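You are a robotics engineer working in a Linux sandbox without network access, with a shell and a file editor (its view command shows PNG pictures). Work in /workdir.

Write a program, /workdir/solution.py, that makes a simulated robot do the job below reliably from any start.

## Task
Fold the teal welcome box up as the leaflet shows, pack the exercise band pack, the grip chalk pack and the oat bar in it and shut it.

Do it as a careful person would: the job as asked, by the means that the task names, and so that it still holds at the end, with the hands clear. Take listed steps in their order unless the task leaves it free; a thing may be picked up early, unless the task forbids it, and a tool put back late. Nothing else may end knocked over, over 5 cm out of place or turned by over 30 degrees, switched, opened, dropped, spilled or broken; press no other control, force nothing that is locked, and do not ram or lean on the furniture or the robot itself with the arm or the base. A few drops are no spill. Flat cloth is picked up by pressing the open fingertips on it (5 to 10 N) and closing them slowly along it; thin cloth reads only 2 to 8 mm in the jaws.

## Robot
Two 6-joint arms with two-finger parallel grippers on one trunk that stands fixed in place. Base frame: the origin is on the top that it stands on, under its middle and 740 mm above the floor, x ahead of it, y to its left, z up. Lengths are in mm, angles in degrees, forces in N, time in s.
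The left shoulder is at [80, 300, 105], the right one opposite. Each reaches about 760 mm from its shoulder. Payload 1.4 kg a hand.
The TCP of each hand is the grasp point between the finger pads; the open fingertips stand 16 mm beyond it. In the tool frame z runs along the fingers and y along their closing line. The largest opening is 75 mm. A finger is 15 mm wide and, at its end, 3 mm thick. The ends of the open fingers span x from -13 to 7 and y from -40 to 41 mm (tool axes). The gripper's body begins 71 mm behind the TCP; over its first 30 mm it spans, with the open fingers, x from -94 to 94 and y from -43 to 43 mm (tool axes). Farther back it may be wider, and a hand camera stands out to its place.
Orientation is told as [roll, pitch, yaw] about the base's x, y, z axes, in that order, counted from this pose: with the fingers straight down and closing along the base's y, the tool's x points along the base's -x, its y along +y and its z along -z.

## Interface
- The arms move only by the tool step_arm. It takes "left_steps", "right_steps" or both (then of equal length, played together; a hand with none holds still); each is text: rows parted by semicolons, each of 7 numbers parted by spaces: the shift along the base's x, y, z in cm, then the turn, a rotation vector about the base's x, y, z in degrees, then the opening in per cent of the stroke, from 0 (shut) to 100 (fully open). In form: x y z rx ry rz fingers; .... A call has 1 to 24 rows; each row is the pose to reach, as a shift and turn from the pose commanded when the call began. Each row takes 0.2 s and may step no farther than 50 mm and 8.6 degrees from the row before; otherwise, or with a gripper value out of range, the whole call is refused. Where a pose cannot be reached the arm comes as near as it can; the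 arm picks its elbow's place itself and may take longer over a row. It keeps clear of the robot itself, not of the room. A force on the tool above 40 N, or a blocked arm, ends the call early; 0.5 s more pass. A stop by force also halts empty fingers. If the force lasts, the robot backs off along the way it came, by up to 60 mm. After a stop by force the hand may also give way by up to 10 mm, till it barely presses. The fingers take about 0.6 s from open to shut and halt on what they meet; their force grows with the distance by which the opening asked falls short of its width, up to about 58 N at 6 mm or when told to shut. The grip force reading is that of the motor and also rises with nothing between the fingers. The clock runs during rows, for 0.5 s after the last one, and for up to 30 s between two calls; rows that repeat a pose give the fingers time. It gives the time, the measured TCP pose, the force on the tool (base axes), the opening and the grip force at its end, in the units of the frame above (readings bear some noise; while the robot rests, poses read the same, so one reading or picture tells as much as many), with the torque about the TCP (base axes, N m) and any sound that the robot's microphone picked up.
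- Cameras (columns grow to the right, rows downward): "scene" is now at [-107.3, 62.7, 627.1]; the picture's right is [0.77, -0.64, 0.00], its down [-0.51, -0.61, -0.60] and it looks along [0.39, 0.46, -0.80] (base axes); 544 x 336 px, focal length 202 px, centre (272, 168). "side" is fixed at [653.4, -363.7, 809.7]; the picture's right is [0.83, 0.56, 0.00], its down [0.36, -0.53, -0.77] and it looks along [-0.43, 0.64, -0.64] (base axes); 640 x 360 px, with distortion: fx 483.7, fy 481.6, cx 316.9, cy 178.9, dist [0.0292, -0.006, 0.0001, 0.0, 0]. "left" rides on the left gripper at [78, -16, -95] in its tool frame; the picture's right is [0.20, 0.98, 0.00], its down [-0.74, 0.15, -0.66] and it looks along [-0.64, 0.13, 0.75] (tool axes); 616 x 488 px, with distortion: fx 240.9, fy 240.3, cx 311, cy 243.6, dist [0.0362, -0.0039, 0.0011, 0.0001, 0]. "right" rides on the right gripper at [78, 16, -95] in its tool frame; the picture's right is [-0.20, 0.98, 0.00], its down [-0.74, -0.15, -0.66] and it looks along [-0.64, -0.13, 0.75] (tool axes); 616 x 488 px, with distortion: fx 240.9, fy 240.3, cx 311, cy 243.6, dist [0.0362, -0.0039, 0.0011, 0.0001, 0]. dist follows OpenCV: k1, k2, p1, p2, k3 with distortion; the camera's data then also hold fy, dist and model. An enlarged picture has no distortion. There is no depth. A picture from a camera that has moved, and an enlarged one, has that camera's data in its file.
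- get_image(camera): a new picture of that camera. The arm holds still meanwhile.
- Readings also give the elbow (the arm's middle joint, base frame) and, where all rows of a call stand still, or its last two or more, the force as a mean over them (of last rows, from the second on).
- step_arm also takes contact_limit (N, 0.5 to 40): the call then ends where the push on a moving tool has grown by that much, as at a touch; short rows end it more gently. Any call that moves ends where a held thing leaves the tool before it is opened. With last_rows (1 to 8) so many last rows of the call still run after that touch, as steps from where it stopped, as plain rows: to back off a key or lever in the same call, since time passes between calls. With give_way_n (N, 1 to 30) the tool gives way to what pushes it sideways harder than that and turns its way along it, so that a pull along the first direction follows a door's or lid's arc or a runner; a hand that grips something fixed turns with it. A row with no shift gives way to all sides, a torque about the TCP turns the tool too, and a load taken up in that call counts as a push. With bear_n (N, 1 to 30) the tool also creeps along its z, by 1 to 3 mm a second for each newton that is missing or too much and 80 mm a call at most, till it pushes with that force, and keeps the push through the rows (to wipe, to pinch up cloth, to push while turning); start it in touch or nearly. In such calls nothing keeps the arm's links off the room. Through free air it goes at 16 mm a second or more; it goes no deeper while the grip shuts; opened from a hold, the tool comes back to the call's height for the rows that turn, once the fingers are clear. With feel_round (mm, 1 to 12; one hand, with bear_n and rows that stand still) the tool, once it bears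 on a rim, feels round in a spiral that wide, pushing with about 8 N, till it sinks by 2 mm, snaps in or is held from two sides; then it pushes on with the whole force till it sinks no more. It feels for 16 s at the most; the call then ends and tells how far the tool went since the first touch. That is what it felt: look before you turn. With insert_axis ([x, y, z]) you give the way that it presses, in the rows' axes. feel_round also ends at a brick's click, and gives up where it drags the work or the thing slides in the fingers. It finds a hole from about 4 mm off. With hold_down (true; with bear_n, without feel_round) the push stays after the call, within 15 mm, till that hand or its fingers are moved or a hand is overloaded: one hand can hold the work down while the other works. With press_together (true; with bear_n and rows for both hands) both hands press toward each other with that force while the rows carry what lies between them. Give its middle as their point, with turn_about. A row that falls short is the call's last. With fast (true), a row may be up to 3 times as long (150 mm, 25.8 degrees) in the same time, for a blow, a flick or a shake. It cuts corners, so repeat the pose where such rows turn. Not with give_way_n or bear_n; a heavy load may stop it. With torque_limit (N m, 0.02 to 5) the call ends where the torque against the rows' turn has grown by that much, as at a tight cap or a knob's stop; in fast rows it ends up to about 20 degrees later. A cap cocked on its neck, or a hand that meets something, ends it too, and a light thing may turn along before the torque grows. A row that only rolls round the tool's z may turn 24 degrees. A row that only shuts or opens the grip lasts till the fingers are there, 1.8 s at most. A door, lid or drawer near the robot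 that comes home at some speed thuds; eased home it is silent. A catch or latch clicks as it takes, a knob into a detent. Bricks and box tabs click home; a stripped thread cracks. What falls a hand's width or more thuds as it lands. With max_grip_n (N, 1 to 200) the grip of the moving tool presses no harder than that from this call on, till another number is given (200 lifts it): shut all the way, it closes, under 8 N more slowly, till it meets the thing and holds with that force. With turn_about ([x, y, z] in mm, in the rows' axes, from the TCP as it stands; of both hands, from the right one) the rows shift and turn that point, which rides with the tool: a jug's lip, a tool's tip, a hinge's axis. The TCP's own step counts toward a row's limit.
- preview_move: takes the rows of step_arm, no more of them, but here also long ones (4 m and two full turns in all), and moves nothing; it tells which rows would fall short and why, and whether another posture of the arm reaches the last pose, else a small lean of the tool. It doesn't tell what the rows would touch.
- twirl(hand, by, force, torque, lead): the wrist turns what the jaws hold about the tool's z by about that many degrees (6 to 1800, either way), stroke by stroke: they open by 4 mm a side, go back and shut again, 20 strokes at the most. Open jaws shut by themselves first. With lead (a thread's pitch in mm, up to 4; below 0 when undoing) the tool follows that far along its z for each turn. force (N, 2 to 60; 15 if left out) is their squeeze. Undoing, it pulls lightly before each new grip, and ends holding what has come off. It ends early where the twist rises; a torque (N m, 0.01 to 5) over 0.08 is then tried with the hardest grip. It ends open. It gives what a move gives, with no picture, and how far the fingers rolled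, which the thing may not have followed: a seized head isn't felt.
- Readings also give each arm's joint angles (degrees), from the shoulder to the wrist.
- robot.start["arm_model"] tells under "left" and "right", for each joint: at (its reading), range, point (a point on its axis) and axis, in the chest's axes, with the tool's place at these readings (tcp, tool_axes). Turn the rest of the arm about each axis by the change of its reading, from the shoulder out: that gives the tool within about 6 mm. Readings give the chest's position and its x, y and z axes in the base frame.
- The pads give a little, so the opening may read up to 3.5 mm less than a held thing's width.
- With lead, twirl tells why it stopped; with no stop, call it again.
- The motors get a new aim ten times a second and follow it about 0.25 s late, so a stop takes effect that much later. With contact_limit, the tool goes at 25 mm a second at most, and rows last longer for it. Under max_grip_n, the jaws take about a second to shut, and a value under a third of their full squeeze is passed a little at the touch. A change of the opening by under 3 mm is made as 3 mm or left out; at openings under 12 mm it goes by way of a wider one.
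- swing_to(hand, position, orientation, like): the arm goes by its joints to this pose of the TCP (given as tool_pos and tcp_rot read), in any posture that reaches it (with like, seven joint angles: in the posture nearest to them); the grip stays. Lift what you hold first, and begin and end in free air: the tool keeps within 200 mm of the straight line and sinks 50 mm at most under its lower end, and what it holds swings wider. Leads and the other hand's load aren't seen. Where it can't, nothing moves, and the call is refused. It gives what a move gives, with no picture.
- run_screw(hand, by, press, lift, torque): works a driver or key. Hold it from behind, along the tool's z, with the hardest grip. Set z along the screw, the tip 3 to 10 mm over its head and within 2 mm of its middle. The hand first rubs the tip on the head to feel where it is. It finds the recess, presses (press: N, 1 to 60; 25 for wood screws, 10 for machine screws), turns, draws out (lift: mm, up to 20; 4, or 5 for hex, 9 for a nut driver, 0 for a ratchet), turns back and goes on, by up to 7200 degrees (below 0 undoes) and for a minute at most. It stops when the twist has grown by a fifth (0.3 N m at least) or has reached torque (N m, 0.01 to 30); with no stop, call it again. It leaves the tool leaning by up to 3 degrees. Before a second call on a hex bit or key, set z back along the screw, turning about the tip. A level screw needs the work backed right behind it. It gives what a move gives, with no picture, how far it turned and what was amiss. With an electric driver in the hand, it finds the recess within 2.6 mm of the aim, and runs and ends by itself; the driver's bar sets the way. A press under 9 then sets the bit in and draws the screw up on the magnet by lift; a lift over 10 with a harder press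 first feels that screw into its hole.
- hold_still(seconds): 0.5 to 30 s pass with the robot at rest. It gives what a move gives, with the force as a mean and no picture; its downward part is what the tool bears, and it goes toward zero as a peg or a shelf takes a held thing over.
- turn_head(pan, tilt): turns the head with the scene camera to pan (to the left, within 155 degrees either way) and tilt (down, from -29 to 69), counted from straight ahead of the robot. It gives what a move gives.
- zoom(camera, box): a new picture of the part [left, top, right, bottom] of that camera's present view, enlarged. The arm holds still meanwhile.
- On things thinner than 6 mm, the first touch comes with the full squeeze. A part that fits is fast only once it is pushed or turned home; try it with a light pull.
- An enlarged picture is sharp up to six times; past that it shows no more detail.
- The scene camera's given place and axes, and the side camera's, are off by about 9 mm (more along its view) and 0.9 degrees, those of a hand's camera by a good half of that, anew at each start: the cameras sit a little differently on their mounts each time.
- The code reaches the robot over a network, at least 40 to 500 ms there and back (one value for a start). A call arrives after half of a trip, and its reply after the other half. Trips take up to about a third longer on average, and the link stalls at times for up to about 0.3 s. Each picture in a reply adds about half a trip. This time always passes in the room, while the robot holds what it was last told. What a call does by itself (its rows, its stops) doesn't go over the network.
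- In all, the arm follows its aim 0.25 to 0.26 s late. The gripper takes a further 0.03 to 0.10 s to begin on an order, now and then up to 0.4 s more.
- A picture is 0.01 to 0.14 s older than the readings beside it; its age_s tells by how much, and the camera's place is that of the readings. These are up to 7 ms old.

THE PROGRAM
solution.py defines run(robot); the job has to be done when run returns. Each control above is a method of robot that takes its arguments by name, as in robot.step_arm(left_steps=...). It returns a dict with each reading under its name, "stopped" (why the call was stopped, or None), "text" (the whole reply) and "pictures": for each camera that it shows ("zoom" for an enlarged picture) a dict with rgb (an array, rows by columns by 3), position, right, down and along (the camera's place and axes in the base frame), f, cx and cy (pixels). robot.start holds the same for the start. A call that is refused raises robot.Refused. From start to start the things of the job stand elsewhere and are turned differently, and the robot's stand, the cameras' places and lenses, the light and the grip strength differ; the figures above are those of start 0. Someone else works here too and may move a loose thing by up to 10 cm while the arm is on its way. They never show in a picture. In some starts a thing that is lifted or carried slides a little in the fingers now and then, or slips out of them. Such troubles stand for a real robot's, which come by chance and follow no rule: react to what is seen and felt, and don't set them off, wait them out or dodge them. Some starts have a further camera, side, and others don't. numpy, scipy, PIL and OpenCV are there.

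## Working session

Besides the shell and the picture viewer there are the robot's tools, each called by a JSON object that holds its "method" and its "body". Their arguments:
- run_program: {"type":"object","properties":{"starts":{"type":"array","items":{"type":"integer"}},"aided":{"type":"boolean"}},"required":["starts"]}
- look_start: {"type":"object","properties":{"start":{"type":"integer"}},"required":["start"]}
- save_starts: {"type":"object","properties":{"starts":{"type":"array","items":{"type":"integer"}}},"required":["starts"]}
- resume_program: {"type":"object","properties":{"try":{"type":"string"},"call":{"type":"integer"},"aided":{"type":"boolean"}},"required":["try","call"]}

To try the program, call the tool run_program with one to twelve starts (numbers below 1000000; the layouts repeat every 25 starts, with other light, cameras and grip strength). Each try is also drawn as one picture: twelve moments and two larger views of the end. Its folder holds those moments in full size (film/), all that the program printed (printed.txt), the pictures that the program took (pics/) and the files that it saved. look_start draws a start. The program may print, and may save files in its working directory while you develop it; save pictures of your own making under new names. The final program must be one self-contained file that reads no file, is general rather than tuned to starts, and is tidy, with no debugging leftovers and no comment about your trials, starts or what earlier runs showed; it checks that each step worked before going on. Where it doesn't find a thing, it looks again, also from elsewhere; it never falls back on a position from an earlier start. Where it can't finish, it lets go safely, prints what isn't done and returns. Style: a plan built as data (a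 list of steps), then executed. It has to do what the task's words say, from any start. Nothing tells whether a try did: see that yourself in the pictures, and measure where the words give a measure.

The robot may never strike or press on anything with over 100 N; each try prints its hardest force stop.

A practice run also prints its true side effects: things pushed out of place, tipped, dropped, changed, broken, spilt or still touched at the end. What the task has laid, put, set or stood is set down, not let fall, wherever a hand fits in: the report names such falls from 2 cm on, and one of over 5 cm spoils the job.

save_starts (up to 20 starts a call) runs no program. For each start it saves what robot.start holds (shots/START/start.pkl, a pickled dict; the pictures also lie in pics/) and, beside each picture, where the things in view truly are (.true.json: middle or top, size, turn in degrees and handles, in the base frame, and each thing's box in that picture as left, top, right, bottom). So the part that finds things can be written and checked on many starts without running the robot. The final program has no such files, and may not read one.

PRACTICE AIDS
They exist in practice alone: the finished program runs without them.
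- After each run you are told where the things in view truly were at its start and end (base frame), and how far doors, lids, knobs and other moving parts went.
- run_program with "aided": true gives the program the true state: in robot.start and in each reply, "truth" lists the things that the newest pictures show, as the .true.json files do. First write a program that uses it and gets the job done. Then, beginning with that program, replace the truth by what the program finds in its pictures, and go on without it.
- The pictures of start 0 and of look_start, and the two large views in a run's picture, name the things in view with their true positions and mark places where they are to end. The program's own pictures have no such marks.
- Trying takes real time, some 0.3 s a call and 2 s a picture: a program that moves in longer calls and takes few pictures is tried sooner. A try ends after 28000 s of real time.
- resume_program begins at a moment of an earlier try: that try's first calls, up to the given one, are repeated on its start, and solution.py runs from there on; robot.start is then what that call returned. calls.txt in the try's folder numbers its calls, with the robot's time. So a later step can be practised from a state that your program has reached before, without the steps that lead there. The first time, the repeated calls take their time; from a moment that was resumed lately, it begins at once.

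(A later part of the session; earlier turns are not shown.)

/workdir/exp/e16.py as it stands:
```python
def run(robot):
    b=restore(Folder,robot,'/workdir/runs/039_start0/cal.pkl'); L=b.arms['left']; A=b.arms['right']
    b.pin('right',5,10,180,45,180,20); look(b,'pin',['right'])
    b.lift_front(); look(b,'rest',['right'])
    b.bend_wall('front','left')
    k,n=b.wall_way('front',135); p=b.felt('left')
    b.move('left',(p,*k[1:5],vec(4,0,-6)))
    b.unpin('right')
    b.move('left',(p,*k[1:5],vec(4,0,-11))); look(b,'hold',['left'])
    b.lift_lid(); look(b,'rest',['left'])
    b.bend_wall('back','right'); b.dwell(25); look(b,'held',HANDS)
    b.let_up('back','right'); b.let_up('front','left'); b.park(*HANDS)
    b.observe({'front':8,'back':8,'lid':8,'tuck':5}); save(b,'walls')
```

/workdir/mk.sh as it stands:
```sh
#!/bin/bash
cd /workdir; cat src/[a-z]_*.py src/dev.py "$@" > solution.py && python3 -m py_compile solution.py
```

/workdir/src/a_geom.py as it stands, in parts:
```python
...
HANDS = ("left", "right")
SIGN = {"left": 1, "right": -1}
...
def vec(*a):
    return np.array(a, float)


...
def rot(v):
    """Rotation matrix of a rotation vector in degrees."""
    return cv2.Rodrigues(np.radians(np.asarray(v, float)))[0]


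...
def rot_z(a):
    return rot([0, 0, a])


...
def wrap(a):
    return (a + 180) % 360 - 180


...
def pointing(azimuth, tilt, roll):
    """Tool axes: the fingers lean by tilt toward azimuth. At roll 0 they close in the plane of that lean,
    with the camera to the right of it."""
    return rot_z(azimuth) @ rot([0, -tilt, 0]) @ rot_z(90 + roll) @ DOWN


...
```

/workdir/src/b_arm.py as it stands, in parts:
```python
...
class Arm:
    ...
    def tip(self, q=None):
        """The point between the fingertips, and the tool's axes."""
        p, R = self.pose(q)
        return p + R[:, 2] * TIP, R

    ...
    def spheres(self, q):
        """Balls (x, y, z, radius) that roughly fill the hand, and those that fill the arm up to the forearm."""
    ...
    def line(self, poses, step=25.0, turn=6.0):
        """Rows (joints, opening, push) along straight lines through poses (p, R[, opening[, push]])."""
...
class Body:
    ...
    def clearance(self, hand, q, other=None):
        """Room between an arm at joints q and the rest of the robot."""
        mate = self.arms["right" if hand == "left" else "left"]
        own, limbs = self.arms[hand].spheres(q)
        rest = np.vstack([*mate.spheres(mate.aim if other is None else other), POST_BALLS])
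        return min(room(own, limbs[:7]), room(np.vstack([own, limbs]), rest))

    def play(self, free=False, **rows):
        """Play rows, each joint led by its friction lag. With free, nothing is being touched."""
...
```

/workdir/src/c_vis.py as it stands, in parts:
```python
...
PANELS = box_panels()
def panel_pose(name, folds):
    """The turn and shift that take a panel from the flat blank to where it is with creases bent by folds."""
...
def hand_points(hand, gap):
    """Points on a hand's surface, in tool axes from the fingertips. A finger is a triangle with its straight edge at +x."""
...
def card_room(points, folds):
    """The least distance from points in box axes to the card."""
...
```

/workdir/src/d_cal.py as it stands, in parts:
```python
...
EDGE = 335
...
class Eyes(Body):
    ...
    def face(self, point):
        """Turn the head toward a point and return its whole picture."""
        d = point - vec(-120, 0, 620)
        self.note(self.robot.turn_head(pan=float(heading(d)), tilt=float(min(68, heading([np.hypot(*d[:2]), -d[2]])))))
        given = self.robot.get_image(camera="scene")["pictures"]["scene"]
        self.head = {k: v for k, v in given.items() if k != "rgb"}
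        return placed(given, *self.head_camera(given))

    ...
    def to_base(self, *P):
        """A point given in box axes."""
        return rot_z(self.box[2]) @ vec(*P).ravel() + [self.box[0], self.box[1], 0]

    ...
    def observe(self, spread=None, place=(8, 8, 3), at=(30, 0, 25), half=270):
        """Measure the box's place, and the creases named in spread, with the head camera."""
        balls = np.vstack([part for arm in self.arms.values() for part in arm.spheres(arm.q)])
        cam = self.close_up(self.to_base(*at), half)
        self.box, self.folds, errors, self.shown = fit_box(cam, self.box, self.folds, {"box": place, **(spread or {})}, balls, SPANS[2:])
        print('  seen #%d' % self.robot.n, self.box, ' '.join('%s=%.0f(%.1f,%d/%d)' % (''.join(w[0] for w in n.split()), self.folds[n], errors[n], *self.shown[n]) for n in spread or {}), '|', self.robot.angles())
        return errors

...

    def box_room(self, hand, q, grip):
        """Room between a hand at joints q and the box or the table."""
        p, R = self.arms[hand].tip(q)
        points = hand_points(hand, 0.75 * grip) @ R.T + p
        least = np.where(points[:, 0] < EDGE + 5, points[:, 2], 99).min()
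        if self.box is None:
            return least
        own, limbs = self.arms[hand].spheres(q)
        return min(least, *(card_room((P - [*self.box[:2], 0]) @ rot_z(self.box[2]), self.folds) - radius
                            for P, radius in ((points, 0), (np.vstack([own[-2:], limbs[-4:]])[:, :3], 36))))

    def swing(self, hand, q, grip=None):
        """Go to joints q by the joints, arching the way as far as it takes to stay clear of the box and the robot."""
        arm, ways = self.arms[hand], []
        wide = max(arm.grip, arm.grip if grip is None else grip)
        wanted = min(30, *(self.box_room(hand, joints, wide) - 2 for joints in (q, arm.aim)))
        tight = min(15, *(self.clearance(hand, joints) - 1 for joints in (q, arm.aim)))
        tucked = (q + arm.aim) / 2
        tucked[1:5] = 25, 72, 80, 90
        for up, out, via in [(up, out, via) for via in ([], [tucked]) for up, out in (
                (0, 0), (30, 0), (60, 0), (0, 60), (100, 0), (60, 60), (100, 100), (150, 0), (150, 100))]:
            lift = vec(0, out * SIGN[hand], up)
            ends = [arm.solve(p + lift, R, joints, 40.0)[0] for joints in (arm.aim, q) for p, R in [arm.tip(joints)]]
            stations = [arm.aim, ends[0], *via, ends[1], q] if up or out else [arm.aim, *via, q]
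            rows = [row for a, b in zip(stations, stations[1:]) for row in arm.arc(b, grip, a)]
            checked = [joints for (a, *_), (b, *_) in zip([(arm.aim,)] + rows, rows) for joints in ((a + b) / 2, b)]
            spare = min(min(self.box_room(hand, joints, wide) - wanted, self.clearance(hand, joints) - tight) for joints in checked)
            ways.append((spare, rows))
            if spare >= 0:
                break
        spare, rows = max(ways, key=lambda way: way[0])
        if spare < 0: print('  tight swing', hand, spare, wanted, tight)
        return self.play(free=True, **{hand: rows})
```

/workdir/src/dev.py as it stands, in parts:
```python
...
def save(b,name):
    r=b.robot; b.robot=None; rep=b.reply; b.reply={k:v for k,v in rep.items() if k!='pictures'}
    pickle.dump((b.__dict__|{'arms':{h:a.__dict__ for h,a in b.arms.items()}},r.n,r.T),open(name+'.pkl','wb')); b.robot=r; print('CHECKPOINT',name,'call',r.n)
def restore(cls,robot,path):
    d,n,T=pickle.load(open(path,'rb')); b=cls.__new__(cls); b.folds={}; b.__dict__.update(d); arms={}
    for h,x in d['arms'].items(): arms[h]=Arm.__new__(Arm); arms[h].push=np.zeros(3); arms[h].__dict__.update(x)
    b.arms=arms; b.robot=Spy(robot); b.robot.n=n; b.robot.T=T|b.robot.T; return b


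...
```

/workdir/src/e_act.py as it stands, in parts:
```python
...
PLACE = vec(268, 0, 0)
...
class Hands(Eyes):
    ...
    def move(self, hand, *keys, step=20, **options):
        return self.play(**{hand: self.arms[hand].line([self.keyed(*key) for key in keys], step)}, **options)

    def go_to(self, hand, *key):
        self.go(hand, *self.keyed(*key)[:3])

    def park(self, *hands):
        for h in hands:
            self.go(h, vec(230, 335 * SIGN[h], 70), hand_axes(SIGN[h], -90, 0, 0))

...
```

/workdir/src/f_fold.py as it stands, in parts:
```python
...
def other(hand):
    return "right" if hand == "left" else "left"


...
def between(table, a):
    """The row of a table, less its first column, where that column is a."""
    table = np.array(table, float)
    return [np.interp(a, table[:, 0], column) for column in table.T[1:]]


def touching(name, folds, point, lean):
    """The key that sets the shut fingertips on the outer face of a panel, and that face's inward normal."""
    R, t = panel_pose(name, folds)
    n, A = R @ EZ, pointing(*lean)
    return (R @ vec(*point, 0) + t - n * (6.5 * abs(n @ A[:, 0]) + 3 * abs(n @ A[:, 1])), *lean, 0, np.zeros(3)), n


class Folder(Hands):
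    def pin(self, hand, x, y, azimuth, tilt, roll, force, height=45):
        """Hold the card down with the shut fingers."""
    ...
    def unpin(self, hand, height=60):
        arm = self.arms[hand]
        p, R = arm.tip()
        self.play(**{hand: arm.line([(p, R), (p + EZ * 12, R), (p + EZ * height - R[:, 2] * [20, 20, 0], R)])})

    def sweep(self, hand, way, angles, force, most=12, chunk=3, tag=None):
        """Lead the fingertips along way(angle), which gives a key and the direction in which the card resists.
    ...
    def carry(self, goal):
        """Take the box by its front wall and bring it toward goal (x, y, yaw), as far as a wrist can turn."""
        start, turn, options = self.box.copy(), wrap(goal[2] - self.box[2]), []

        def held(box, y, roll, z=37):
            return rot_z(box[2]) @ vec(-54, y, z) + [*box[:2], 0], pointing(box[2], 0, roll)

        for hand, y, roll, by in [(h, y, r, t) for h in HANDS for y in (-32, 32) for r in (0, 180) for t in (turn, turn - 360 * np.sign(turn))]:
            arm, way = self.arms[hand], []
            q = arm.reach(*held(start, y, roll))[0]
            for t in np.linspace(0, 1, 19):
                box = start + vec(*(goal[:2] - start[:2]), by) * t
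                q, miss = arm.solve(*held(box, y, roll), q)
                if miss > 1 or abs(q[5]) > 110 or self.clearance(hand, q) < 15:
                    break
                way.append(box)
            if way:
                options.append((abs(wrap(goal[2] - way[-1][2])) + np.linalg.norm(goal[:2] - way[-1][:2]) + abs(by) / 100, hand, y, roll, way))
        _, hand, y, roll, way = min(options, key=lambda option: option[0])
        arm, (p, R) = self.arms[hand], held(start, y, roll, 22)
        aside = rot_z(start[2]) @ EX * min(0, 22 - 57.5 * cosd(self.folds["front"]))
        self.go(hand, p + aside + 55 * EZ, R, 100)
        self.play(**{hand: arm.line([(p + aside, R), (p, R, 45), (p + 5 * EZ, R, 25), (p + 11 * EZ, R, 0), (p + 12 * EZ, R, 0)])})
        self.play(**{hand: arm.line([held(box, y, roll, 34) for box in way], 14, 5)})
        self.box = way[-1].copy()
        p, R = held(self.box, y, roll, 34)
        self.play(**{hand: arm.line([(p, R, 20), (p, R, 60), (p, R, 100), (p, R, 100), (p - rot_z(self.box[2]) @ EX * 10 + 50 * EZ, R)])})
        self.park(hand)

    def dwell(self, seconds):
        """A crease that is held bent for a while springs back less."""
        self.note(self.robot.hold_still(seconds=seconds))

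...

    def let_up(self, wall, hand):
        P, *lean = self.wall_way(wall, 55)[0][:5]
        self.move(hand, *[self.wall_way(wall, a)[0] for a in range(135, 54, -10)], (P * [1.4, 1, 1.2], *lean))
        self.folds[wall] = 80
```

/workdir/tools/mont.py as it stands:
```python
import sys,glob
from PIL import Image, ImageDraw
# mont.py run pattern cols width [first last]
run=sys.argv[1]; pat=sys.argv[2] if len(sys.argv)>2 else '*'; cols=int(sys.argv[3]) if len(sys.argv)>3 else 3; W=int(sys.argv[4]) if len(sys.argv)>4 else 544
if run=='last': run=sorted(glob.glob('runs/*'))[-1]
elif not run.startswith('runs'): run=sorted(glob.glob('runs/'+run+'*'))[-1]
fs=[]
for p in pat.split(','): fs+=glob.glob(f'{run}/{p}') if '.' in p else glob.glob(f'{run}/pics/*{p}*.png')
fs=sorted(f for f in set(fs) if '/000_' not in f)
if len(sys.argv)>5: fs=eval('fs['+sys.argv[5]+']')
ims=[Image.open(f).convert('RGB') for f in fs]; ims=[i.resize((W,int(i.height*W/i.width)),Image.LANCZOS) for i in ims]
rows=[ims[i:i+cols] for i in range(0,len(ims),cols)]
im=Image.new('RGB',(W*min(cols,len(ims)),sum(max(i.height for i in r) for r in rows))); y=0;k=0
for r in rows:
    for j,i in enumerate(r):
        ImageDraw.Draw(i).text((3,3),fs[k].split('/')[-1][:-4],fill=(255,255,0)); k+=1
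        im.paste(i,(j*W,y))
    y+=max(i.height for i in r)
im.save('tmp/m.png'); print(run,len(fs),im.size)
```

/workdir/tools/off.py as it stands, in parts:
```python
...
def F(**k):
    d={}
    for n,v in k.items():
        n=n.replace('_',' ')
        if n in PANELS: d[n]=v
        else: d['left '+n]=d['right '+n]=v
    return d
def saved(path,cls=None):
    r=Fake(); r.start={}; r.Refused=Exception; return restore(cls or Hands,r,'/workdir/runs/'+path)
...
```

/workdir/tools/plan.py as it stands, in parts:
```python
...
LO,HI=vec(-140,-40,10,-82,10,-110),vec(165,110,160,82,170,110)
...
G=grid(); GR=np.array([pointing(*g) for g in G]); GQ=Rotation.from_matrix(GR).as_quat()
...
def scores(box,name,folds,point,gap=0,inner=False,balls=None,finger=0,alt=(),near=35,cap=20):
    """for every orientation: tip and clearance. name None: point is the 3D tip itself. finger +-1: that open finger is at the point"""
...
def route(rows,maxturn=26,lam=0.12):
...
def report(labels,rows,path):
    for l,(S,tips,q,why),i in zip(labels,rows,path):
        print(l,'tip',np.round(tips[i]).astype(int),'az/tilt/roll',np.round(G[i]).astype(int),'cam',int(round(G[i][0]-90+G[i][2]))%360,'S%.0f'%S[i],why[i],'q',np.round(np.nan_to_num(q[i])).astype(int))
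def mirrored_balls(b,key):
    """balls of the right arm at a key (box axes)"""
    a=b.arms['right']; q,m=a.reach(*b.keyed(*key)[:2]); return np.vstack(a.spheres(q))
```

```bash
cd /workdir; python3 - <<'E'
import re
p='src/d_cal.py'; s=open(p).read()
old=s[s.index('    def box_room(self'):s.index('    def swing(self')]
new='''    def limb_room(self, hand, q, box):
        """Room between a wrist and forearm at joints q and a box that stands at (x, y, yaw)."""
        own, limbs = self.arms[hand].spheres(q)
        return card_room((np.vstack([own[-2:], limbs[-4:]])[:, :3] - [*box[:2], 0]) @ rot_z(box[2]), self.folds) - 36

    def box_room(self, hand, q, grip):
        """Room between an arm at joints q and the box or the table."""
        p, R = self.arms[hand].tip(q)
        points = hand_points(hand, 0.75 * grip) @ R.T + p
        least = np.where(points[:, 0] < EDGE + 5, points[:, 2], 99).min()
        if self.box is None:
            return least
        return min(least, card_room((points - [*self.box[:2], 0]) @ rot_z(self.box[2]), self.folds), self.limb_room(hand, q, self.box))

'''
open(p,'w').write(s.replace(old,new))
p='src/f_fold.py'; s=open(p).read()
s=s.replace("or self.clearance(hand, q) < 15:","or min(self.clearance(hand, q), self.limb_room(hand, q, box)) < 15:")
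old=s[s.index('    def let_up('):]
new='''    def let_go(self, hand, name, angle):
        """Let a panel that the fingertips hold bent rise with them, till they have turned back about its crease by angle."""
        arm, (parent, point, axis, _) = self.arms[hand], PANELS[name]
        A, t = panel_pose(parent, self.folds)
        p, R = arm.tip()
        pivot, axis = self.to_base(A @ vec(*point, 1.5) + t), rot_z(self.box[2]) @ A @ axis
        self.play(**{hand: arm.line([(pivot + rot(-axis * a) @ (p - pivot), R) for a in np.linspace(0, angle, 7)])})

    def ear_way(self, wall, e):
        leans = {"front": [(0, -90, 50, -105), (120, -90, 50, -105), (150, -104, 41, -91)],
                 "back": [(0, -99, 61, -51), (25, -81, 61, -54), (55, -59, 58, -61), (100, -45, 56, -60), (125, -33, 55, -58), (150, -24, 53, -53)]}
        name = f"left {wall} ear"
        return touching(name, {wall: self.folds[wall], name: e}, (86 if wall == "back" else -86, 122), between(leans[wall], e))

    def fold_ear(self, wall, hand, until=160, seconds=10):
        """Push an ear round and hold it overbent."""
        name = f"{hand} {wall} ear"
        start = self.folds.get(name, 0) - 22
        (P, *lean), _ = self.ear_way(wall, start)
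        self.go_to(hand, P - pointing(*lean[:3])[:, 2] * 45, *lean)
        self.move(hand, (P, *lean))
        self.sweep(hand, lambda e: self.ear_way(wall, e), np.linspace(start + 10, until, int((until - start) / 9)), 1.5, 5, 4, tag=name)
        self.dwell(seconds)
        self.move(hand, *[self.ear_way(wall, e)[0] for e in range(until - 10, 59, -10)])
        (P, *lean), _ = self.ear_way(wall, 60)
        self.move(hand, (P - pointing(*lean[:3])[:, 2] * 50, *lean))
        self.folds[name] = 88
'''
open(p,'w').write(s.replace(old,new))
E
sed -i 's/^PLACE = .*/PLACE = vec(272, 0, 0)/' src/e_act.py
cat > exp/e17.py <<'E'
def run(robot):
    b=restore(Folder,robot,'/workdir/runs/040_start0/walls.pkl')
    for _ in range(3):
        b.carry(PLACE); b.face(b.to_base(0,0,0)); b.observe({'front':8,'back':8,'lid':5},(15,15,6))
        if (np.abs(b.box-PLACE)<[12,20,7]).all(): break
    save(b,'s2')
    b.side=-1; b.pin('right',0,30,-90,28,-90,18); b.side=1
    b.observe({'front':4,'back':4})
    for w in ('back','front'):
        b.fold_ear(w,'left'); b.observe({'front':4,'back':4,'left %s ear'%w:15})
    b.park('left'); b.observe({'front':4,'back':4,'left front ear':8,'left back ear':8}); save(b,'earsL')
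E
./mk.sh exp/e17.py
```

```text
(no output)
```

{"method": "resume_program", "body": {"try": "040_start0", "call": 160, "aided": true}}

```text
start 0: the program ran to its end; ended at 346 s after 51 calls; force stops 0; side effects: welcome is still touched; picture: runs/041_start0/film.png
truly, at the start (base frame, mm): teal welcome box middle [217.0, 220.0, 2.0], turned 87.0 degrees; exercise band pack middle [54.0, 572.0, 17.0], turned 91.0 degrees; teal welcome box inside top [213.0, 220.0, 3.0], turned 87.0 degrees; grip chalk pack middle [143.0, 567.0, 17.0], turned 87.0 degrees; oat bar middle [228.0, 563.0, 16.0], turned 84.0 degrees; teal welcome box right front ear middle [304.0, 323.0, 2.0], turned to -0.0 degrees (shut 90.0, open 0.0); teal welcome box front wall middle [299.0, 215.0, 2.0], turned to 0.0 degrees (shut 90.0, open 0.0); teal welcome box right outer wall middle [223.0, 337.0, 2.0], turned to -0.0 degrees (shut 90.0, open 0.0); teal welcome box right wall top middle [225.0, 369.0, 2.0], turned to 0.0 degrees (shut 90.0, open 0.0); teal welcome box right inner wall middle [227.0, 401.0, 2.0], turned to 0.0 degrees (shut 90.0, open 0.0); teal welcome box left front ear middle [292.0, 106.0, 2.0], turned to -0.0 degrees (shut 90.0, open 0.0); teal welcome box right back ear middle [141.0, 333.0, 2.0], turned to 0.0 degrees (shut 90.0, open 0.0); teal welcome box left outer wall middle [210.0, 102.0, 2.0], turned to -0.0 degrees (shut 90.0, open 0.0); teal welcome box back wall middle [133.0, 225.0, 2.0], turned to -0.0 degrees (shut 90.0, open 0.0); teal welcome box left wall top middle [208.0, 70.0, 2.0], turned to 0.0 degrees (shut 90.0, open 0.0); teal welcome box left inner wall middle [206.0, 38.0, 2.0], turned to 0.0 degrees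 (shut 90.0, open 0.0)
truly, at the end (base frame, mm): teal welcome box middle [288.0, 5.0, 2.0], turned -95.0 degrees; exercise band pack middle [54.0, 572.0, 17.0], turned 91.0 degrees; teal welcome box inside top [292.0, 4.0, 3.0], turned -95.0 degrees; oat bar middle [228.0, 563.0, 16.0], turned 84.0 degrees; teal welcome box front wall middle [231.0, 10.0, 30.0], turned to 82.9 degrees (shut 90.0, open 0.0); teal welcome box back wall middle [355.0, -2.0, 28.0], turned to 63.4 degrees (shut 90.0, open 0.0); teal welcome box right outer wall middle [277.0, -112.0, 2.0], turned to 0.7 degrees (shut 90.0, open 0.0); teal welcome box right front ear middle [221.0, -98.0, 29.0], turned to -1.1 degrees (shut 90.0, open 0.0); teal welcome box right back ear middle [345.0, -110.0, 26.0], turned to -1.2 degrees (shut 90.0, open 0.0); teal welcome box right wall top middle [274.0, -145.0, 2.0], turned to -0.0 degrees (shut 90.0, open 0.0); teal welcome box left back ear middle [341.0, 85.0, 37.0], turned to 88.9 degrees (shut 90.0, open 0.0); teal welcome box lid middle [391.0, -5.0, 100.0], turned to 0.3 degrees (shut 90.0, open 0.0); teal welcome box right lid wing middle [382.0, -103.0, 101.0], turned to 0.1 degrees (shut 90.0, open 0.0); teal welcome box right inner wall middle [271.0, -176.0, 3.0], turned to -0.0 degrees (shut 90.0, open 0.0); teal welcome box left front ear middle [246.0, 117.0, 30.0], turned to 11.1 degrees (shut 90.0, open 0.0); teal welcome box left outer wall middle [299.0, 122.0, 2.0], turned to 0.0 degrees (shut 90.0, open 0.0)
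truly, parts that move: teal welcome box right front ear turns from 90 (shut) to 0 (open) degrees: -0 at the start, -7.6 to 0.1 on the way, -1.1 at the end; teal welcome box front wall turns from 90 (shut) to 0 (open) degrees: 0 at the start, 0 to 140.1 on the way, 82.9 at the end; teal welcome box right outer wall turns from 90 (shut) to 0 (open) degrees: -0 at the start, -0 to 1 on the way, 0.7 at the end; teal welcome box right wall top turns from 90 (shut) to 0 (open) degrees: 0 at the start, 0 to 0 on the way, -0 at the end; teal welcome box right inner wall turns from 90 (shut) to 0 (open) degrees: 0 at the start, 0 to 0 on the way, -0 at the end; teal welcome box left front ear turns from 90 (shut) to 0 (open) degrees: -0 at the start, -7.6 to 28.2 on the way, 11.1 at the end; teal welcome box right back ear turns from 90 (shut) to 0 (open) degrees: 0 at the start, -1.3 to 0.1 on the way, -1.2 at the end; teal welcome box left outer wall turns from 90 (shut) to 0 (open) degrees: -0 at the start, -1 to 0.4 on the way, 0 at the end
  tight swing right -10.499235830658076 30 15
  seen #170 [276.2  -0.   -0.8] f=79(0.3,58/72) b=72(0.6,2/2) l=1(1.0,2/4) | box 280,2,2 y0 t0 bw?=72 fw?=79
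CHECKPOINT s2 call 170
  seen #177 [276.5   0.4  -0.7] f=79(0.3,66/72) b=72(0.3,1/1) | box 280,2,2 y0 t0 bw=72 fw=79
left back ear 15 f1.5 lag-1.8 #181 l[ 57.5 123.3  31.5] F[ 4.2  2.8 -1.3] g0.0 box 280,2,2 y0 t0 bw=76 fw=79 lbe=16
left back ear 51 f1.2 lag-5.0 #183 l[ 33.1 110.2  38.2] F[1.6 1.8 0.8] g0.0 box 280,2,2 y0 t0 bw=80 fw=79 lbe=48
left back ear 87 f0.4 lag0.5 #185 l[28.5 91.1 42.9] F[3.3 0.9 0.2] g0.0 box 280,2,2 y0 t0 bw=78 fw=79 lbe=80
left back ear 123 f0.5 lag0.7 #187 l[30.2 67.  41.5] F[-2.9  3.   0.2] g0.0 box 280,2,2 y0 t0 bw=71 fw=79 lbe=116
left back ear 160 f0.7 lag0.1 #189 l[49.  52.9 37.7] F[-1.9  3.1  0.4] g0.0 box 280,2,2 y0 t0 bw=64 fw=79 lbe=149
  seen #193 [276.5   0.3  -0.7] f=79(0.3,65/72) b=63(0.5,2/4) lbe=90(0.7,15/15) | box 280,2,2 y0 t0 bw=63 fw=79 lbe=89
left front ear 15 f1.5 lag-2.5 #197 l[-52.6 121.   32.9] F[-4.2 -1.9 -2.3] g0.0 box 280,2,2 y0 t0 bw=63 fw=85 lbe=89 lfe=12
left front ear 51 f1.2 lag4.2 #199 l[-39.6 114.9  34.2] F[-3.7  2.7 -1.3] g0.0 box 280,2,2 y0 t0 bw=63 fw=95 lbe=89 lfe=25
left front ear 87 f1.8 lag8.3 #201 l[-45.8 100.   29.2] F[-5.8  4.5 -0.5] g0.0 box 280,2,2 y0 t0 bw=63 fw=95 lbe=89 lfe=28
left front ear 123 f3.8 lag-11.3 #203 l[-56.1  77.1  29.3] F[-4.7  5.  -0.6] g0.0 box 281,2,2 y0 t0 bw=63 fw=98 lbe=89 lfe=20
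left front ear 160 f1.3 lag-17.1 #205 l[-64.3  65.7  29.4] F[-1.5  3.7  1.8] g0.0 box 281,2,2 y0 t0 bw=63 fw=99 lbe=89 lfe=19
  seen #209 [284.6   2.5  -5.7] f=83(0.3,69/71) b=64(0.5,2/4) lfe=88(15.0,0/9) | box 288,5,2 y-5 t0 bw=63 fw=83 lbe=89 lfe=11
  seen #211 [284.6   2.8  -5.8] f=83(0.3,68/71) b=64(0.5,2/4) lfe=88(8.0,0/9) lbe=90(0.7,16/16) | box 288,5,2 y-5 t0 bw=63 fw=83 lbe=89 lfe=11
CHECKPOINT earsL call 211
```

```bash
cd /workdir; python3 tools/mont.py last zoom 4 480 "2:"
```

```text
runs/041_start0 14 (1920, 1184)
```

View /workdir/tmp/m.png

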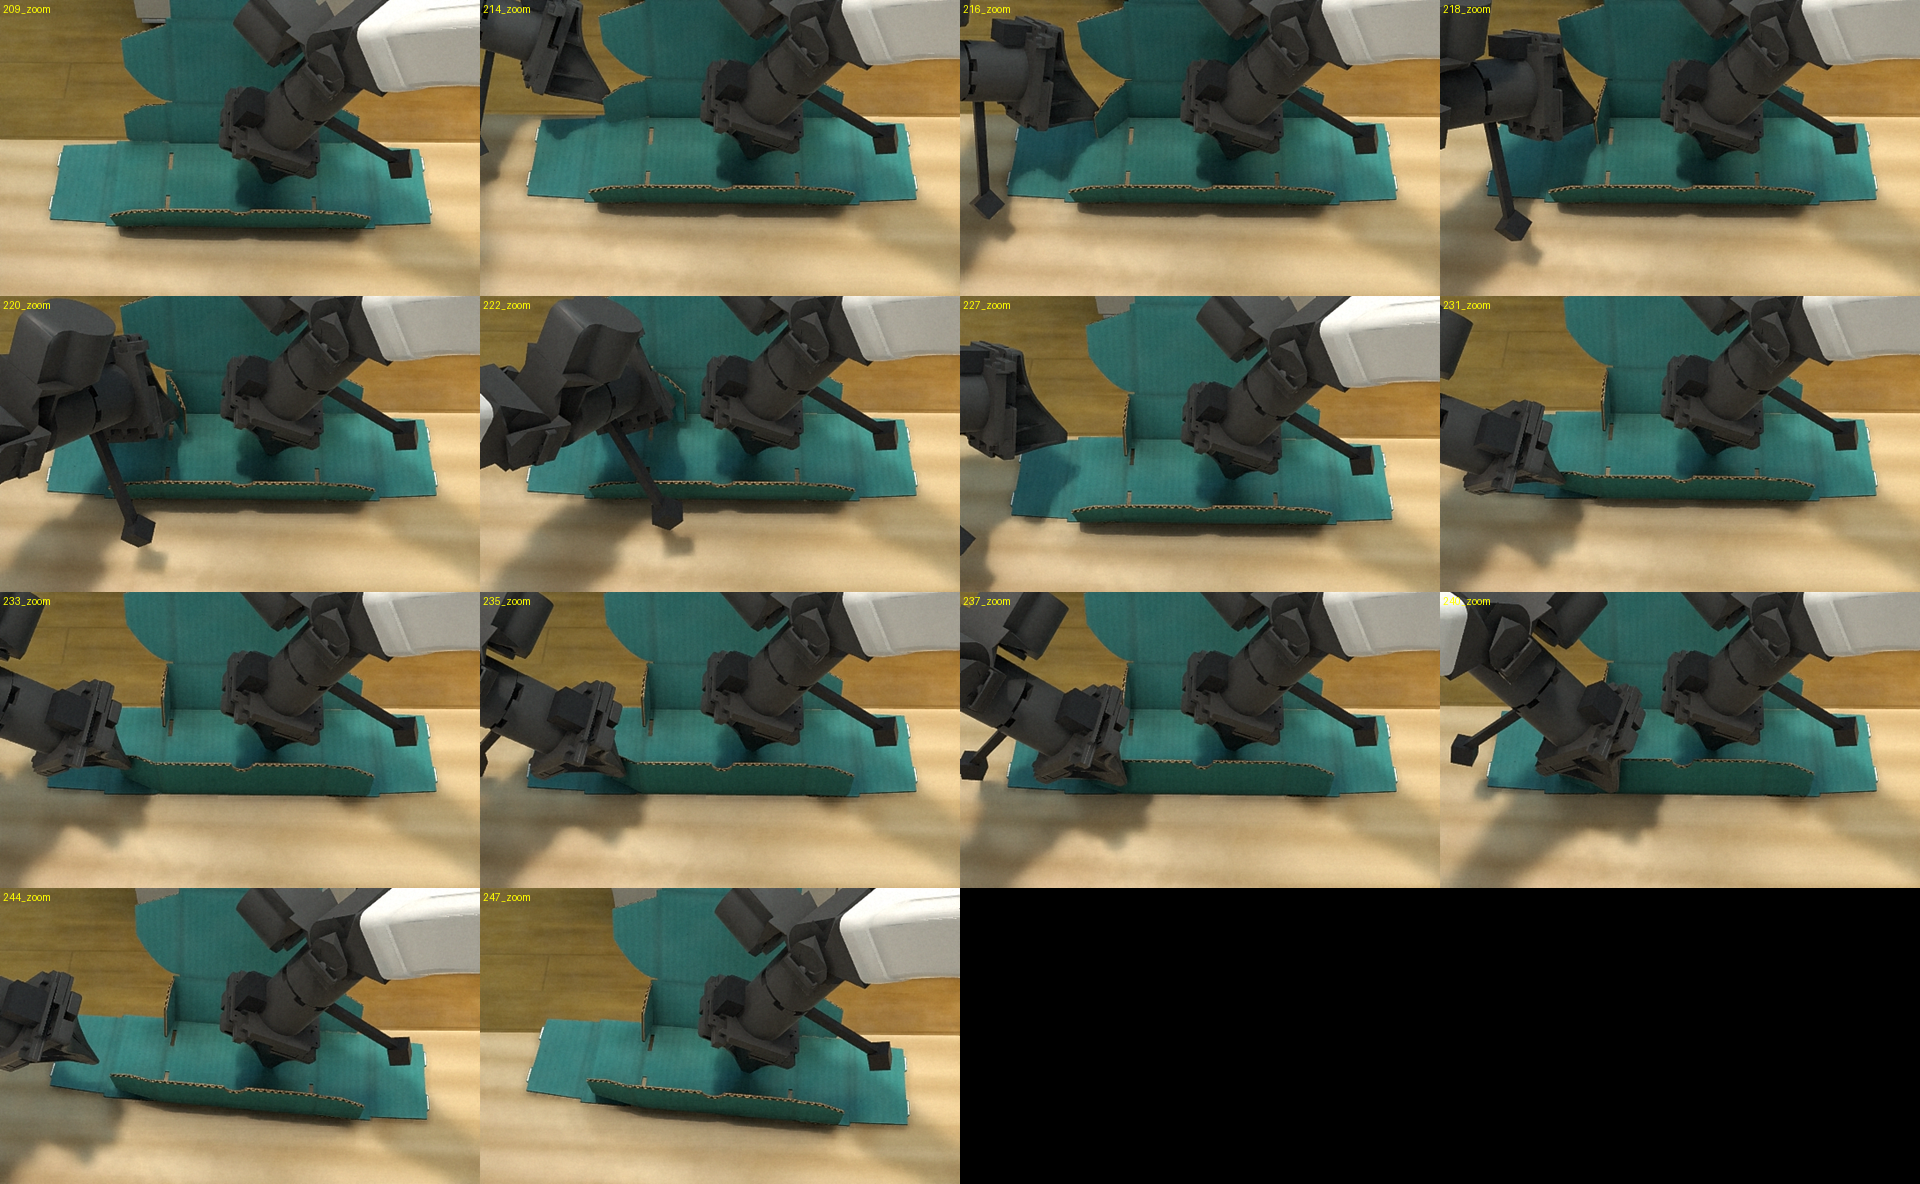

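```bash
cd /workdir
cat > tmp/t1.py <<'E'
exec(open('tools/plan.py').read())
b=saved('039_start0/cal.pkl',Folder); b.box=vec(275,0,0)
for a in b.arms.values(): a.err[:]=0
b.side=-1; balls=mirrored_balls(b,(vec(0,30,3),-90,28,-90)); b.side=1
for wall,x in (('back',69),('front',-69)):
    es=[-15,0,25,50,75,100,125,150,165]
    rows=[scores(b.box,'left %s ear'%wall,{**F(front=80,back=74),'left back ear':90,'left %s ear'%wall:e},(x,126),balls=balls) for e in es]
    report(es,rows,route(rows))
E
python3 tmp/t1.py
```

```text
-15 tip [ 77 122  10] az/tilt/roll [-124   36   34] cam 180 S14 shift q [13 38 89 68 57 -9]
0 tip [ 68 126  13] az/tilt/roll [-104   41   14] cam 180 S11 left wall q [ 10  26 107  51  49  -8]
25 tip [ 49 126  18] az/tilt/roll [-90  40   0] cam 180 S14 left wall q [ 11  13 122  36  51 -15]
50 tip [ 33 117  23] az/tilt/roll [-63  45 -27] cam 180 S16 shift q [ 17  -8 145   9  59 -26]
75 tip [ 22 101  26] az/tilt/roll [-45  42 -45] cam 180 S18 shift q [ 31 -16 149   6  80 -34]
100 tip [19 81 27] az/tilt/roll [-45  42 -45] cam 180 S19 left wing q [ 35 -14 147   5  83 -37]
125 tip [24 64 26] az/tilt/roll [-27  45 -48] cam 195 S18 floor q [ 46 -13 148   2 103 -56]
150 tip [35 52 23] az/tilt/roll [-27  45 -48] cam 195 S15 floor q [ 46  -8 145   0 103 -56]
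165 tip [44 47 20] az/tilt/roll [-27  45 -48] cam 195 S10 back q [ 45  -5 143  -1 103 -55]
-15 tip [-77 122  13] az/tilt/roll [-63  22  48] cam 255 S13 shift q [  30  -30  155   35   78 -107]
0 tip [-65 126  15] az/tilt/roll [-63  22  48] cam 255 S12 left wall q [  27  -27  154   35   77 -105]
25 tip [-44 124  18] az/tilt/roll [-63  22  48] cam 255 S13 left wall q [  26  -22  150   34   77 -103]
50 tip [-30 117  21] az/tilt/roll [-63  22  48] cam 255 S16 left wall q [  27  -18  147   33   77 -104]
75 tip [-20 103  23] az/tilt/roll [-90  30  75] cam 255 S15 shift q [ 20  -6 142  33  62 -98]
100 tip [-16  85  24] az/tilt/roll [-90  30  75] cam 255 S16 shift q [  24   -4  141   30   63 -102]
125 tip [-19  68  23] az/tilt/roll [-90  30  75] cam 255 S16 shift q [  28   -4  141   28   64 -107]
150 tip [-31  53  21] az/tilt/roll [-108   32   93] cam 255 S14 left back ear q [  29    3  135   35   59 -106]
165 tip [-41  47  19] az/tilt/roll [-108   32   93] cam 255 S12 front q [  31    2  137   33   59 -108]
```

```bash
cd /workdir; cat > tmp/t1.py <<'E'
exec(open('tools/plan.py').read())
b=saved('039_start0/cal.pkl',Folder); b.box=vec(275,0,0)
for a in b.arms.values(): a.err[:]=0
LO[5]=-92; HI[5]=100
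b.side=-1; balls=mirrored_balls(b,(vec(0,30,3),-90,28,-90)); b.side=1
for wall,x in (('front',-70),):
    es=[-15,0,25,50,75,100,125,150,165]
    rows=[scores(b.box,'left %s ear'%wall,{**F(front=80,back=74),'left back ear':90,'left %s ear'%wall:e},(x,126),balls=balls) for e in es]
    report(es,rows,route(rows))
    for r in rows: r[0][np.abs(wrap(G[:,0]-90+G[:,2]-90))>50]=-99
    report(es,rows,route(rows))
E
python3 tmp/t1.py
```

```text
-15 tip [-78 122  14] az/tilt/roll [-63  22  33] cam 240 S12 shift q [ 29 -27 153  35  78 -91]
0 tip [-66 126  16] az/tilt/roll [-45  28   0] cam 225 S14 shift q [ 33 -32 156  29  84 -79]
25 tip [-45 124  19] az/tilt/roll [-45  28   0] cam 225 S15 left wall q [ 31 -27 153  27  83 -77]
50 tip [-29 115  22] az/tilt/roll [-45  28   0] cam 225 S18 left wall q [ 31 -22 150  25  83 -78]
75 tip [-19 101  24] az/tilt/roll [-56  36  -4] cam 210 S18 shift q [ 28 -19 151  15  74 -62]
100 tip [-16  85  24] az/tilt/roll [-56  36  -4] cam 210 S16 shift q [ 32 -16 149  13  76 -66]
125 tip [-19  69  24] az/tilt/roll [-56  36  -4] cam 210 S14 left back ear q [ 36 -15 149  12  78 -70]
150 tip [-29  54  22] az/tilt/roll [-63  22 -12] cam 195 S13 left back ear q [ 43  -3 132  30  82 -59]
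165 tip [-38  48  21] az/tilt/roll [-63  22 -27] cam 180 S10 front q [ 46  -3 131  30  84 -48]
-15 tip [-74 123  14] az/tilt/roll [ -34   36 -116] cam 120 S16 left front ear q [ 64 -29 153  24 107   1]
0 tip [-66 126  16] az/tilt/roll [ -34   36 -116] cam 120 S14 shift q [ 61 -29 153  23 106   4]
25 tip [-51 127  18] az/tilt/roll [ -34   36 -116] cam 120 S11 shift q [ 56 -26 151  21 103   8]
50 tip [-32 119  22] az/tilt/roll [ -45   42 -105] cam 120 S13 shift q [ 49 -29 155  12  92  12]
75 tip [-20 103  24] az/tilt/roll [-63  45 -87] cam 120 S16 left wall q [ 36 -23 152   9  71  16]
100 tip [-16  84  24] az/tilt/roll [-76  41 -74] cam 120 S17 left wall q [ 35 -12 143  16  64  17]
125 tip [-21  65  24] az/tilt/roll [-90  40 -60] cam 120 S16 floor q [ 35  -3 134  24  58  18]
150 tip [-32  52  22] az/tilt/roll [-104   41  -46] cam 120 S14 lid q [ 35   4 128  31  52  19]
165 tip [-40  47  20] az/tilt/roll [-104   41  -46] cam 120 S9 front q [ 37   3 129  29  53  17]
```

```bash
cd /workdir; python3 - <<'E'
p='src/f_fold.py'; s=open(p).read()
old=s[s.index('        leans = {"front": [(0, -90, 50'):s.index('    def fold_ear(')]
new='''        leans = {"front": [(45, -45, 30, 0), (80, -56, 35, -4), (125, -58, 34, -4), (150, -70, 27, -10)],
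                 "back": [(-15, -124, 38, 34), (0, -106, 41, 16), (25, -90, 42, 0), (50, -63, 45, -27), (80, -45, 43, -45), (100, -43, 43, -45), (130, -27, 45, -48)]}
        name = f"left {wall} ear"
        return touching(name, {wall: self.folds[wall], name: e}, (70 if wall == "back" else -70, 125), between(leans[wall], e))

'''
open(p,'w').write(s.replace(old,new))
E
cat > exp/e17.py <<'E'
def run(robot):
    b=restore(Folder,robot,'/workdir/runs/041_start0/s2.pkl')
    for h in HANDS:
        b.side=-SIGN[h]; b.pin(other(h),0,30,-90,28,-90,18); b.side=SIGN[h]
        for w in ('back','front'):
            b.fold_ear(w,h); b.observe({'front':4,'back':4,'%s %s ear'%(h,w):15})
        b.park(h); b.unpin(other(h)); b.park(other(h)); b.observe({'front':4,'back':4,h+' front ear':8,h+' back ear':8}); save(b,'ears'+h)
E
./mk.sh exp/e17.py
```

```text
(no output)
```

{"method": "resume_program", "body": {"try": "041_start0", "call": 170, "aided": true}}

```text
start 0: the program ran to its end; ended at 426 s after 85 calls; force stops 0; side effects: none; picture: runs/042_start0/film.png
truly, at the start (base frame, mm): teal welcome box middle [217.0, 220.0, 2.0], turned 87.0 degrees; exercise band pack middle [54.0, 572.0, 17.0], turned 91.0 degrees; teal welcome box inside top [213.0, 220.0, 3.0], turned 87.0 degrees; grip chalk pack middle [143.0, 567.0, 17.0], turned 87.0 degrees; oat bar middle [228.0, 563.0, 16.0], turned 84.0 degrees; teal welcome box right front ear middle [304.0, 323.0, 2.0], turned to -0.0 degrees (shut 90.0, open 0.0); teal welcome box front wall middle [299.0, 215.0, 2.0], turned to 0.0 degrees (shut 90.0, open 0.0); teal welcome box right outer wall middle [223.0, 337.0, 2.0], turned to -0.0 degrees (shut 90.0, open 0.0); teal welcome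 box right wall top middle [225.0, 369.0, 2.0], turned to 0.0 degrees (shut 90.0, open 0.0); teal welcome box right inner wall middle [227.0, 401.0, 2.0], turned to 0.0 degrees (shut 90.0, open 0.0); teal welcome box left front ear middle [292.0, 106.0, 2.0], turned to -0.0 degrees (shut 90.0, open 0.0); teal welcome box right back ear middle [141.0, 333.0, 2.0], turned to 0.0 degrees (shut 90.0, open 0.0); teal welcome box left outer wall middle [210.0, 102.0, 2.0], turned to -0.0 degrees (shut 90.0, open 0.0); teal welcome box back wall middle [133.0, 225.0, 2.0], turned to -0.0 degrees (shut 90.0, open 0.0); teal welcome box left wall top middle [208.0, 70.0, 2.0], turned to 0.0 degrees (shut 90.0, open 0.0); teal welcome box left inner wall middle [206.0, 38.0, 2.0], turned to 0.0 degrees (shut 90.0, open 0.0)
truly, at the end (base frame, mm): teal welcome box middle [281.0, 2.0, 2.0], turned -90.0 degrees; exercise band pack middle [54.0, 572.0, 17.0], turned 91.0 degrees; teal welcome box inside top [285.0, 1.0, 3.0], turned -90.0 degrees; oat bar middle [228.0, 563.0, 16.0], turned 84.0 degrees; teal welcome box right inner wall middle [280.0, -180.0, 2.0], turned to -0.0 degrees (shut 90.0, open 0.0); teal welcome box left inner wall middle [282.0, 183.0, 2.0], turned to 0.1 degrees (shut 90.0, open 0.0); teal welcome box right wall top middle [280.0, -148.0, 2.0], turned to -0.0 degrees (shut 90.0, open 0.0); teal welcome box left wall top middle [282.0, 151.0, 2.0], turned to -0.2 degrees (shut 90.0, open 0.0); teal welcome box right outer wall middle [280.0, -116.0, 2.0], turned to 0.1 degrees (shut 90.0, open 0.0); teal welcome box left outer wall middle [281.0, 119.0, 2.0], turned to 0.2 degrees (shut 90.0, open 0.0); teal welcome box left front ear middle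 [243.0, 85.0, 34.0], turned to 93.0 degrees (shut 90.0, open 0.0); teal welcome box right front ear middle [242.0, -82.0, 34.0], turned to 92.7 degrees (shut 90.0, open 0.0); welcome box board middle [148.0, 567.0, 4.0], turned 87.0 degrees; teal welcome box right back ear middle [323.0, -81.0, 36.0], turned to 95.8 degrees (shut 90.0, open 0.0); teal welcome box left back ear middle [324.0, 85.0, 36.0], turned to 92.6 degrees (shut 90.0, open 0.0); teal welcome box right lid wing middle [377.0, -97.0, 104.0], turned to 0.1 degrees (shut 90.0, open 0.0)
truly, parts that move: teal welcome box right front ear turns from 90 (shut) to 0 (open) degrees: -0 at the start, -1.2 to 156.1 on the way, 92.7 at the end; teal welcome box front wall turns from 90 (shut) to 0 (open) degrees: 0 at the start, 0 to 83 on the way, 75.1 at the end; teal welcome box right outer wall turns from 90 (shut) to 0 (open) degrees: -0 at the start, -0 to 0.2 on the way, 0.1 at the end; teal welcome box right wall top turns from 90 (shut) to 0 (open) degrees: 0 at the start, 0 to 0 on the way, -0 at the end; teal welcome box right inner wall turns from 90 (shut) to 0 (open) degrees: 0 at the start, 0 to 0 on the way, -0 at the end; teal welcome box left front ear turns from 90 (shut) to 0 (open) degrees: -0 at the start, -1.2 to 156.2 on the way, 93 at the end; teal welcome box right back ear turns from 90 (shut) to 0 (open) degrees: 0 at the start, -1.3 to 160.5 on the way, 95.8 at the end; teal welcome box left outer wall turns from 90 (shut) to 0 (open) degrees: -0 at the start, -0.3 to 0.4 on the way, 0.2 at the end
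y0 t0 bw=65 fw=82 lbe=93 lfe=46
left front ear 87 f1.0 lag1.7 #201 l[-20.4  95.   24.3] F[-2.4  2.4 -0.9] g0.0 box 280,2,2 y0 t0 bw=65 fw=82 lbe=93 lfe=78
left front ear 123 f1.4 lag-2.3 #203 l[-19.9  66.6  26.9] F[-1.5  2.3 -0.2] g0.0 box 280,2,2 y0 t0 bw=65 fw=78 lbe=93 lfe=122
left front ear 160 f0.9 lag0.9 #205 l[-34.9  48.5  23.6] F[ 2.  -0.2  1.7] g0.0 box 280,2,2 y0 t0 bw=65 fw=75 lbe=93 lfe=154
  seen #209 [276.1   0.1  -0.7] f=76(0.3,40/73) b=65(0.5,1/4) lfe=95(1.1,9/9) | box 280,2,2 y0 t0 bw=65 fw=75 lbe=93 lfe=93
  seen #213 [276.1  -0.3  -0.8] f=76(0.3,40/73) b=65(0.4,3/4) lfe=95(1.0,9/9) lbe=94(0.6,13/13) | box 280,2,2 y0 t0 bw?=65 fw?=75 lbe=93 lfe=93
CHECKPOINT earsleft call 213
right back ear 15 f1.5 lag-1.8 #223 r[ 55.9 126.3  15.2] F[ 4.3  0.9 -1.4] g0.0 box 280,2,2 y0 t0 bw=70 fw=75 lbe=93 lfe=93 rbe=13
right back ear 51 f1.3 lag-3.5 #225 r[ 34.1 113.5  28. ] F[3.8 0.8 0.4] g0.0 box 280,2,2 y0 t0 bw=74 fw=75 lbe=93 lfe=93 rbe=48
right back ear 87 f0.7 lag-3.3 #227 r[26.1 88.6 33.5] F[-0.8  1.4 -0.7] g0.0 box 280,2,2 y0 t0 bw=74 fw=75 lbe=93 lfe=93 rbe=87
right back ear 123 f0.0 lag0.2 #229 r[27.7 65.3 30.1] F[-1.5  2.5  0.1] g0.0 box 280,2,2 y0 t0 bw=69 fw=75 lbe=93 lfe=93 rbe=123
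right back ear 160 f0.1 lag0.2 #231 r[44.5 48.5 23.4] F[-3.8  2.3  0.8] g0.0 box 280,2,2 y0 t0 bw=67 fw=75 lbe=93 lfe=93 rbe=160
  seen #235 [276.4  -0.9  -0.9] f=76(0.3,50/72) b=67(0.4,0/2) rbe=88(15.0,0/16) | box 281,2,2 y0 t0 bw=67 fw=75 lbe=93 lfe=93 rbe=96
right front ear 15 f1.5 lag-4.4 #239 r[-50.9 123.2  19.5] F[-3.3  0.  -2.1] g0.0 box 281,2,2 y0 t0 bw=67 fw=79 lbe=93 lfe=93 rbe=96 rfe=16
right front ear 51 f1.1 lag-0.6 #241 r[-31.1 112.4  23.4] F[-4.3  1.4 -1.9] g0.0 box 281,2,2 y0 t0 bw=67 fw=80 lbe=93 lfe=93 rbe=96 rfe=47
right front ear 87 f1.0 lag0.2 #243 r[-21.2  93.6  24.5] F[-1.8  2.5 -1.8] g0.0 box 281,2,2 y0 t0 bw=67 fw=82 lbe=93 lfe=93 rbe=96 rfe=82
right front ear 123 f1.0 lag-1.2 #245 r[-19.8  66.9  28.3] F[-0.8  2.5 -0.4] g0.0 box 281,2,2 y0 t0 bw=67 fw=78 lbe=93 lfe=93 rbe=96 rfe=123
right front ear 160 f0.8 lag0.5 #247 r[-36.9  49.2  24.1] F[2.6 0.1 0.7] g0.0 box 281,2,2 y0 t0 bw=67 fw=75 lbe=93 lfe=93 rbe=96 rfe=156
  seen #251 [276.4  -0.9  -1. ] f=76(0.3,45/73) b=67(0.5,0/2) rfe=94(1.1,9/9) | box 281,2,2 y0 t0 bw=67 fw=75 lbe=93 lfe=93 rbe=96 rfe=93
  seen #255 [276.5  -0.8  -0.9] f=76(0.3,42/73) b=67(0.3,2/4) rfe=94(1.0,9/9) rbe=89(7.6,1/16) | box 281,2,2 y0 t0 bw?=67 fw?=75 lbe=93 lfe=93 rbe=96 rfe=93
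CHECKPOINT earsright call 255
```

```bash
cd /workdir; head -c 1800 runs/042_start0/printed.txt
```

```text
left back ear 15 f1.5 lag-4.9 #181 l[ 50.8 127.4  16. ] F[3.5 0.5 0.1] g0.0 box 280,2,2 y0 t0 bw=72 fw=79 lbe=19
left back ear 51 f0.8 lag-0.4 #183 l[ 32.1 116.7  24.5] F[ 3.1  0.7 -0.5] g0.0 box 280,2,2 y0 t0 bw=73 fw=79 lbe=48
left back ear 87 f0.8 lag-2.3 #185 l[20.5 89.7 30.1] F[1.5 0.4 0.2] g0.0 box 280,2,2 y0 t0 bw=73 fw=79 lbe=85
left back ear 123 f0.3 lag1.2 #187 l[23.2 66.3 27.2] F[-1.6  3.1  0.9] g0.0 box 280,2,2 y0 t0 bw=73 fw=79 lbe=118
left back ear 160 f0.6 lag-0.5 #189 l[43.1 51.3 22.9] F[-3.1  2.3 -0.9] g0.0 box 280,2,2 y0 t0 bw=68 fw=79 lbe=155
  seen #193 [276.5   0.7  -0.7] f=79(0.3,61/72) b=65(0.4,1/4) lbe=95(0.7,12/12) | box 280,2,2 y0 t0 bw=65 fw=79 lbe=93
left front ear 15 f1.5 lag-4.8 #197 l[-49.8 122.8  20.9] F[-3.3  0.1 -1.7] g0.0 box 280,2,2 y0 t0 bw=65 fw=80 lbe=93 lfe=19
left front ear 51 f1.0 lag-0.0 #199 l[-30.  113.1  22.5] F[-4.   0.4 -1.1] g0.0 box 280,2,2 y0 t0 bw=65 fw=82 lbe=93 lfe=46
left front ear 87 f1.0 lag1.7 #201 l[-20.4  95.   24.3] F[-2.4  2.4 -0.9] g0.0 box 280,2,2 y0 t0 bw=65 fw=82 lbe=93 lfe=78
left front ear 123 f1.4 lag-2.3 #203 l[-19.9  66.6  26.9] F[-1.5  2.3 -0.2] g0.0 box 280,2,2 y0 t0 bw=65 fw=78 lbe=93 lfe=122
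left front ear 160 f0.9 lag0.9 #205 l[-34.9  48.5  23.6] F[ 2.  -0.2  1.7] g0.0 box 280,2,2 y0 t0 bw=65 fw=75 lbe=93 lfe=154
  seen #209 [276.1   0.1  -0.7] f=76(0.3,40/73) b=65(0.5,1/4) lfe=95(1.1,9/9) | box 280,2,2 y0 t0 bw=65 fw=75 lbe=93 lfe=93
  seen #213 [276.1  -0.3  -0.8] f=76(0.3,40/73) b=65(0.4,3/4) lfe=95(1.0,9/9) lbe=94(0.6,13/13) | box 280,2,2 y0 t0 bw?=65 fw?=75 lbe=93 lfe=93
CHECKPOINT earsleft call 213
right back ear 15 f1.5 lag-1.8 #223 r[ 55.9 126.3  15.2] F[ 4.3  0.9 -1.4] g0.0 box 280,2,2 y0 t0 bw=70 fw=75 lbe=93 lfe=93 rbe=13
right back ear 51 f1.3 lag-3.5 #225 r[ 34.1 113.5  28. ] F[3.8 
```

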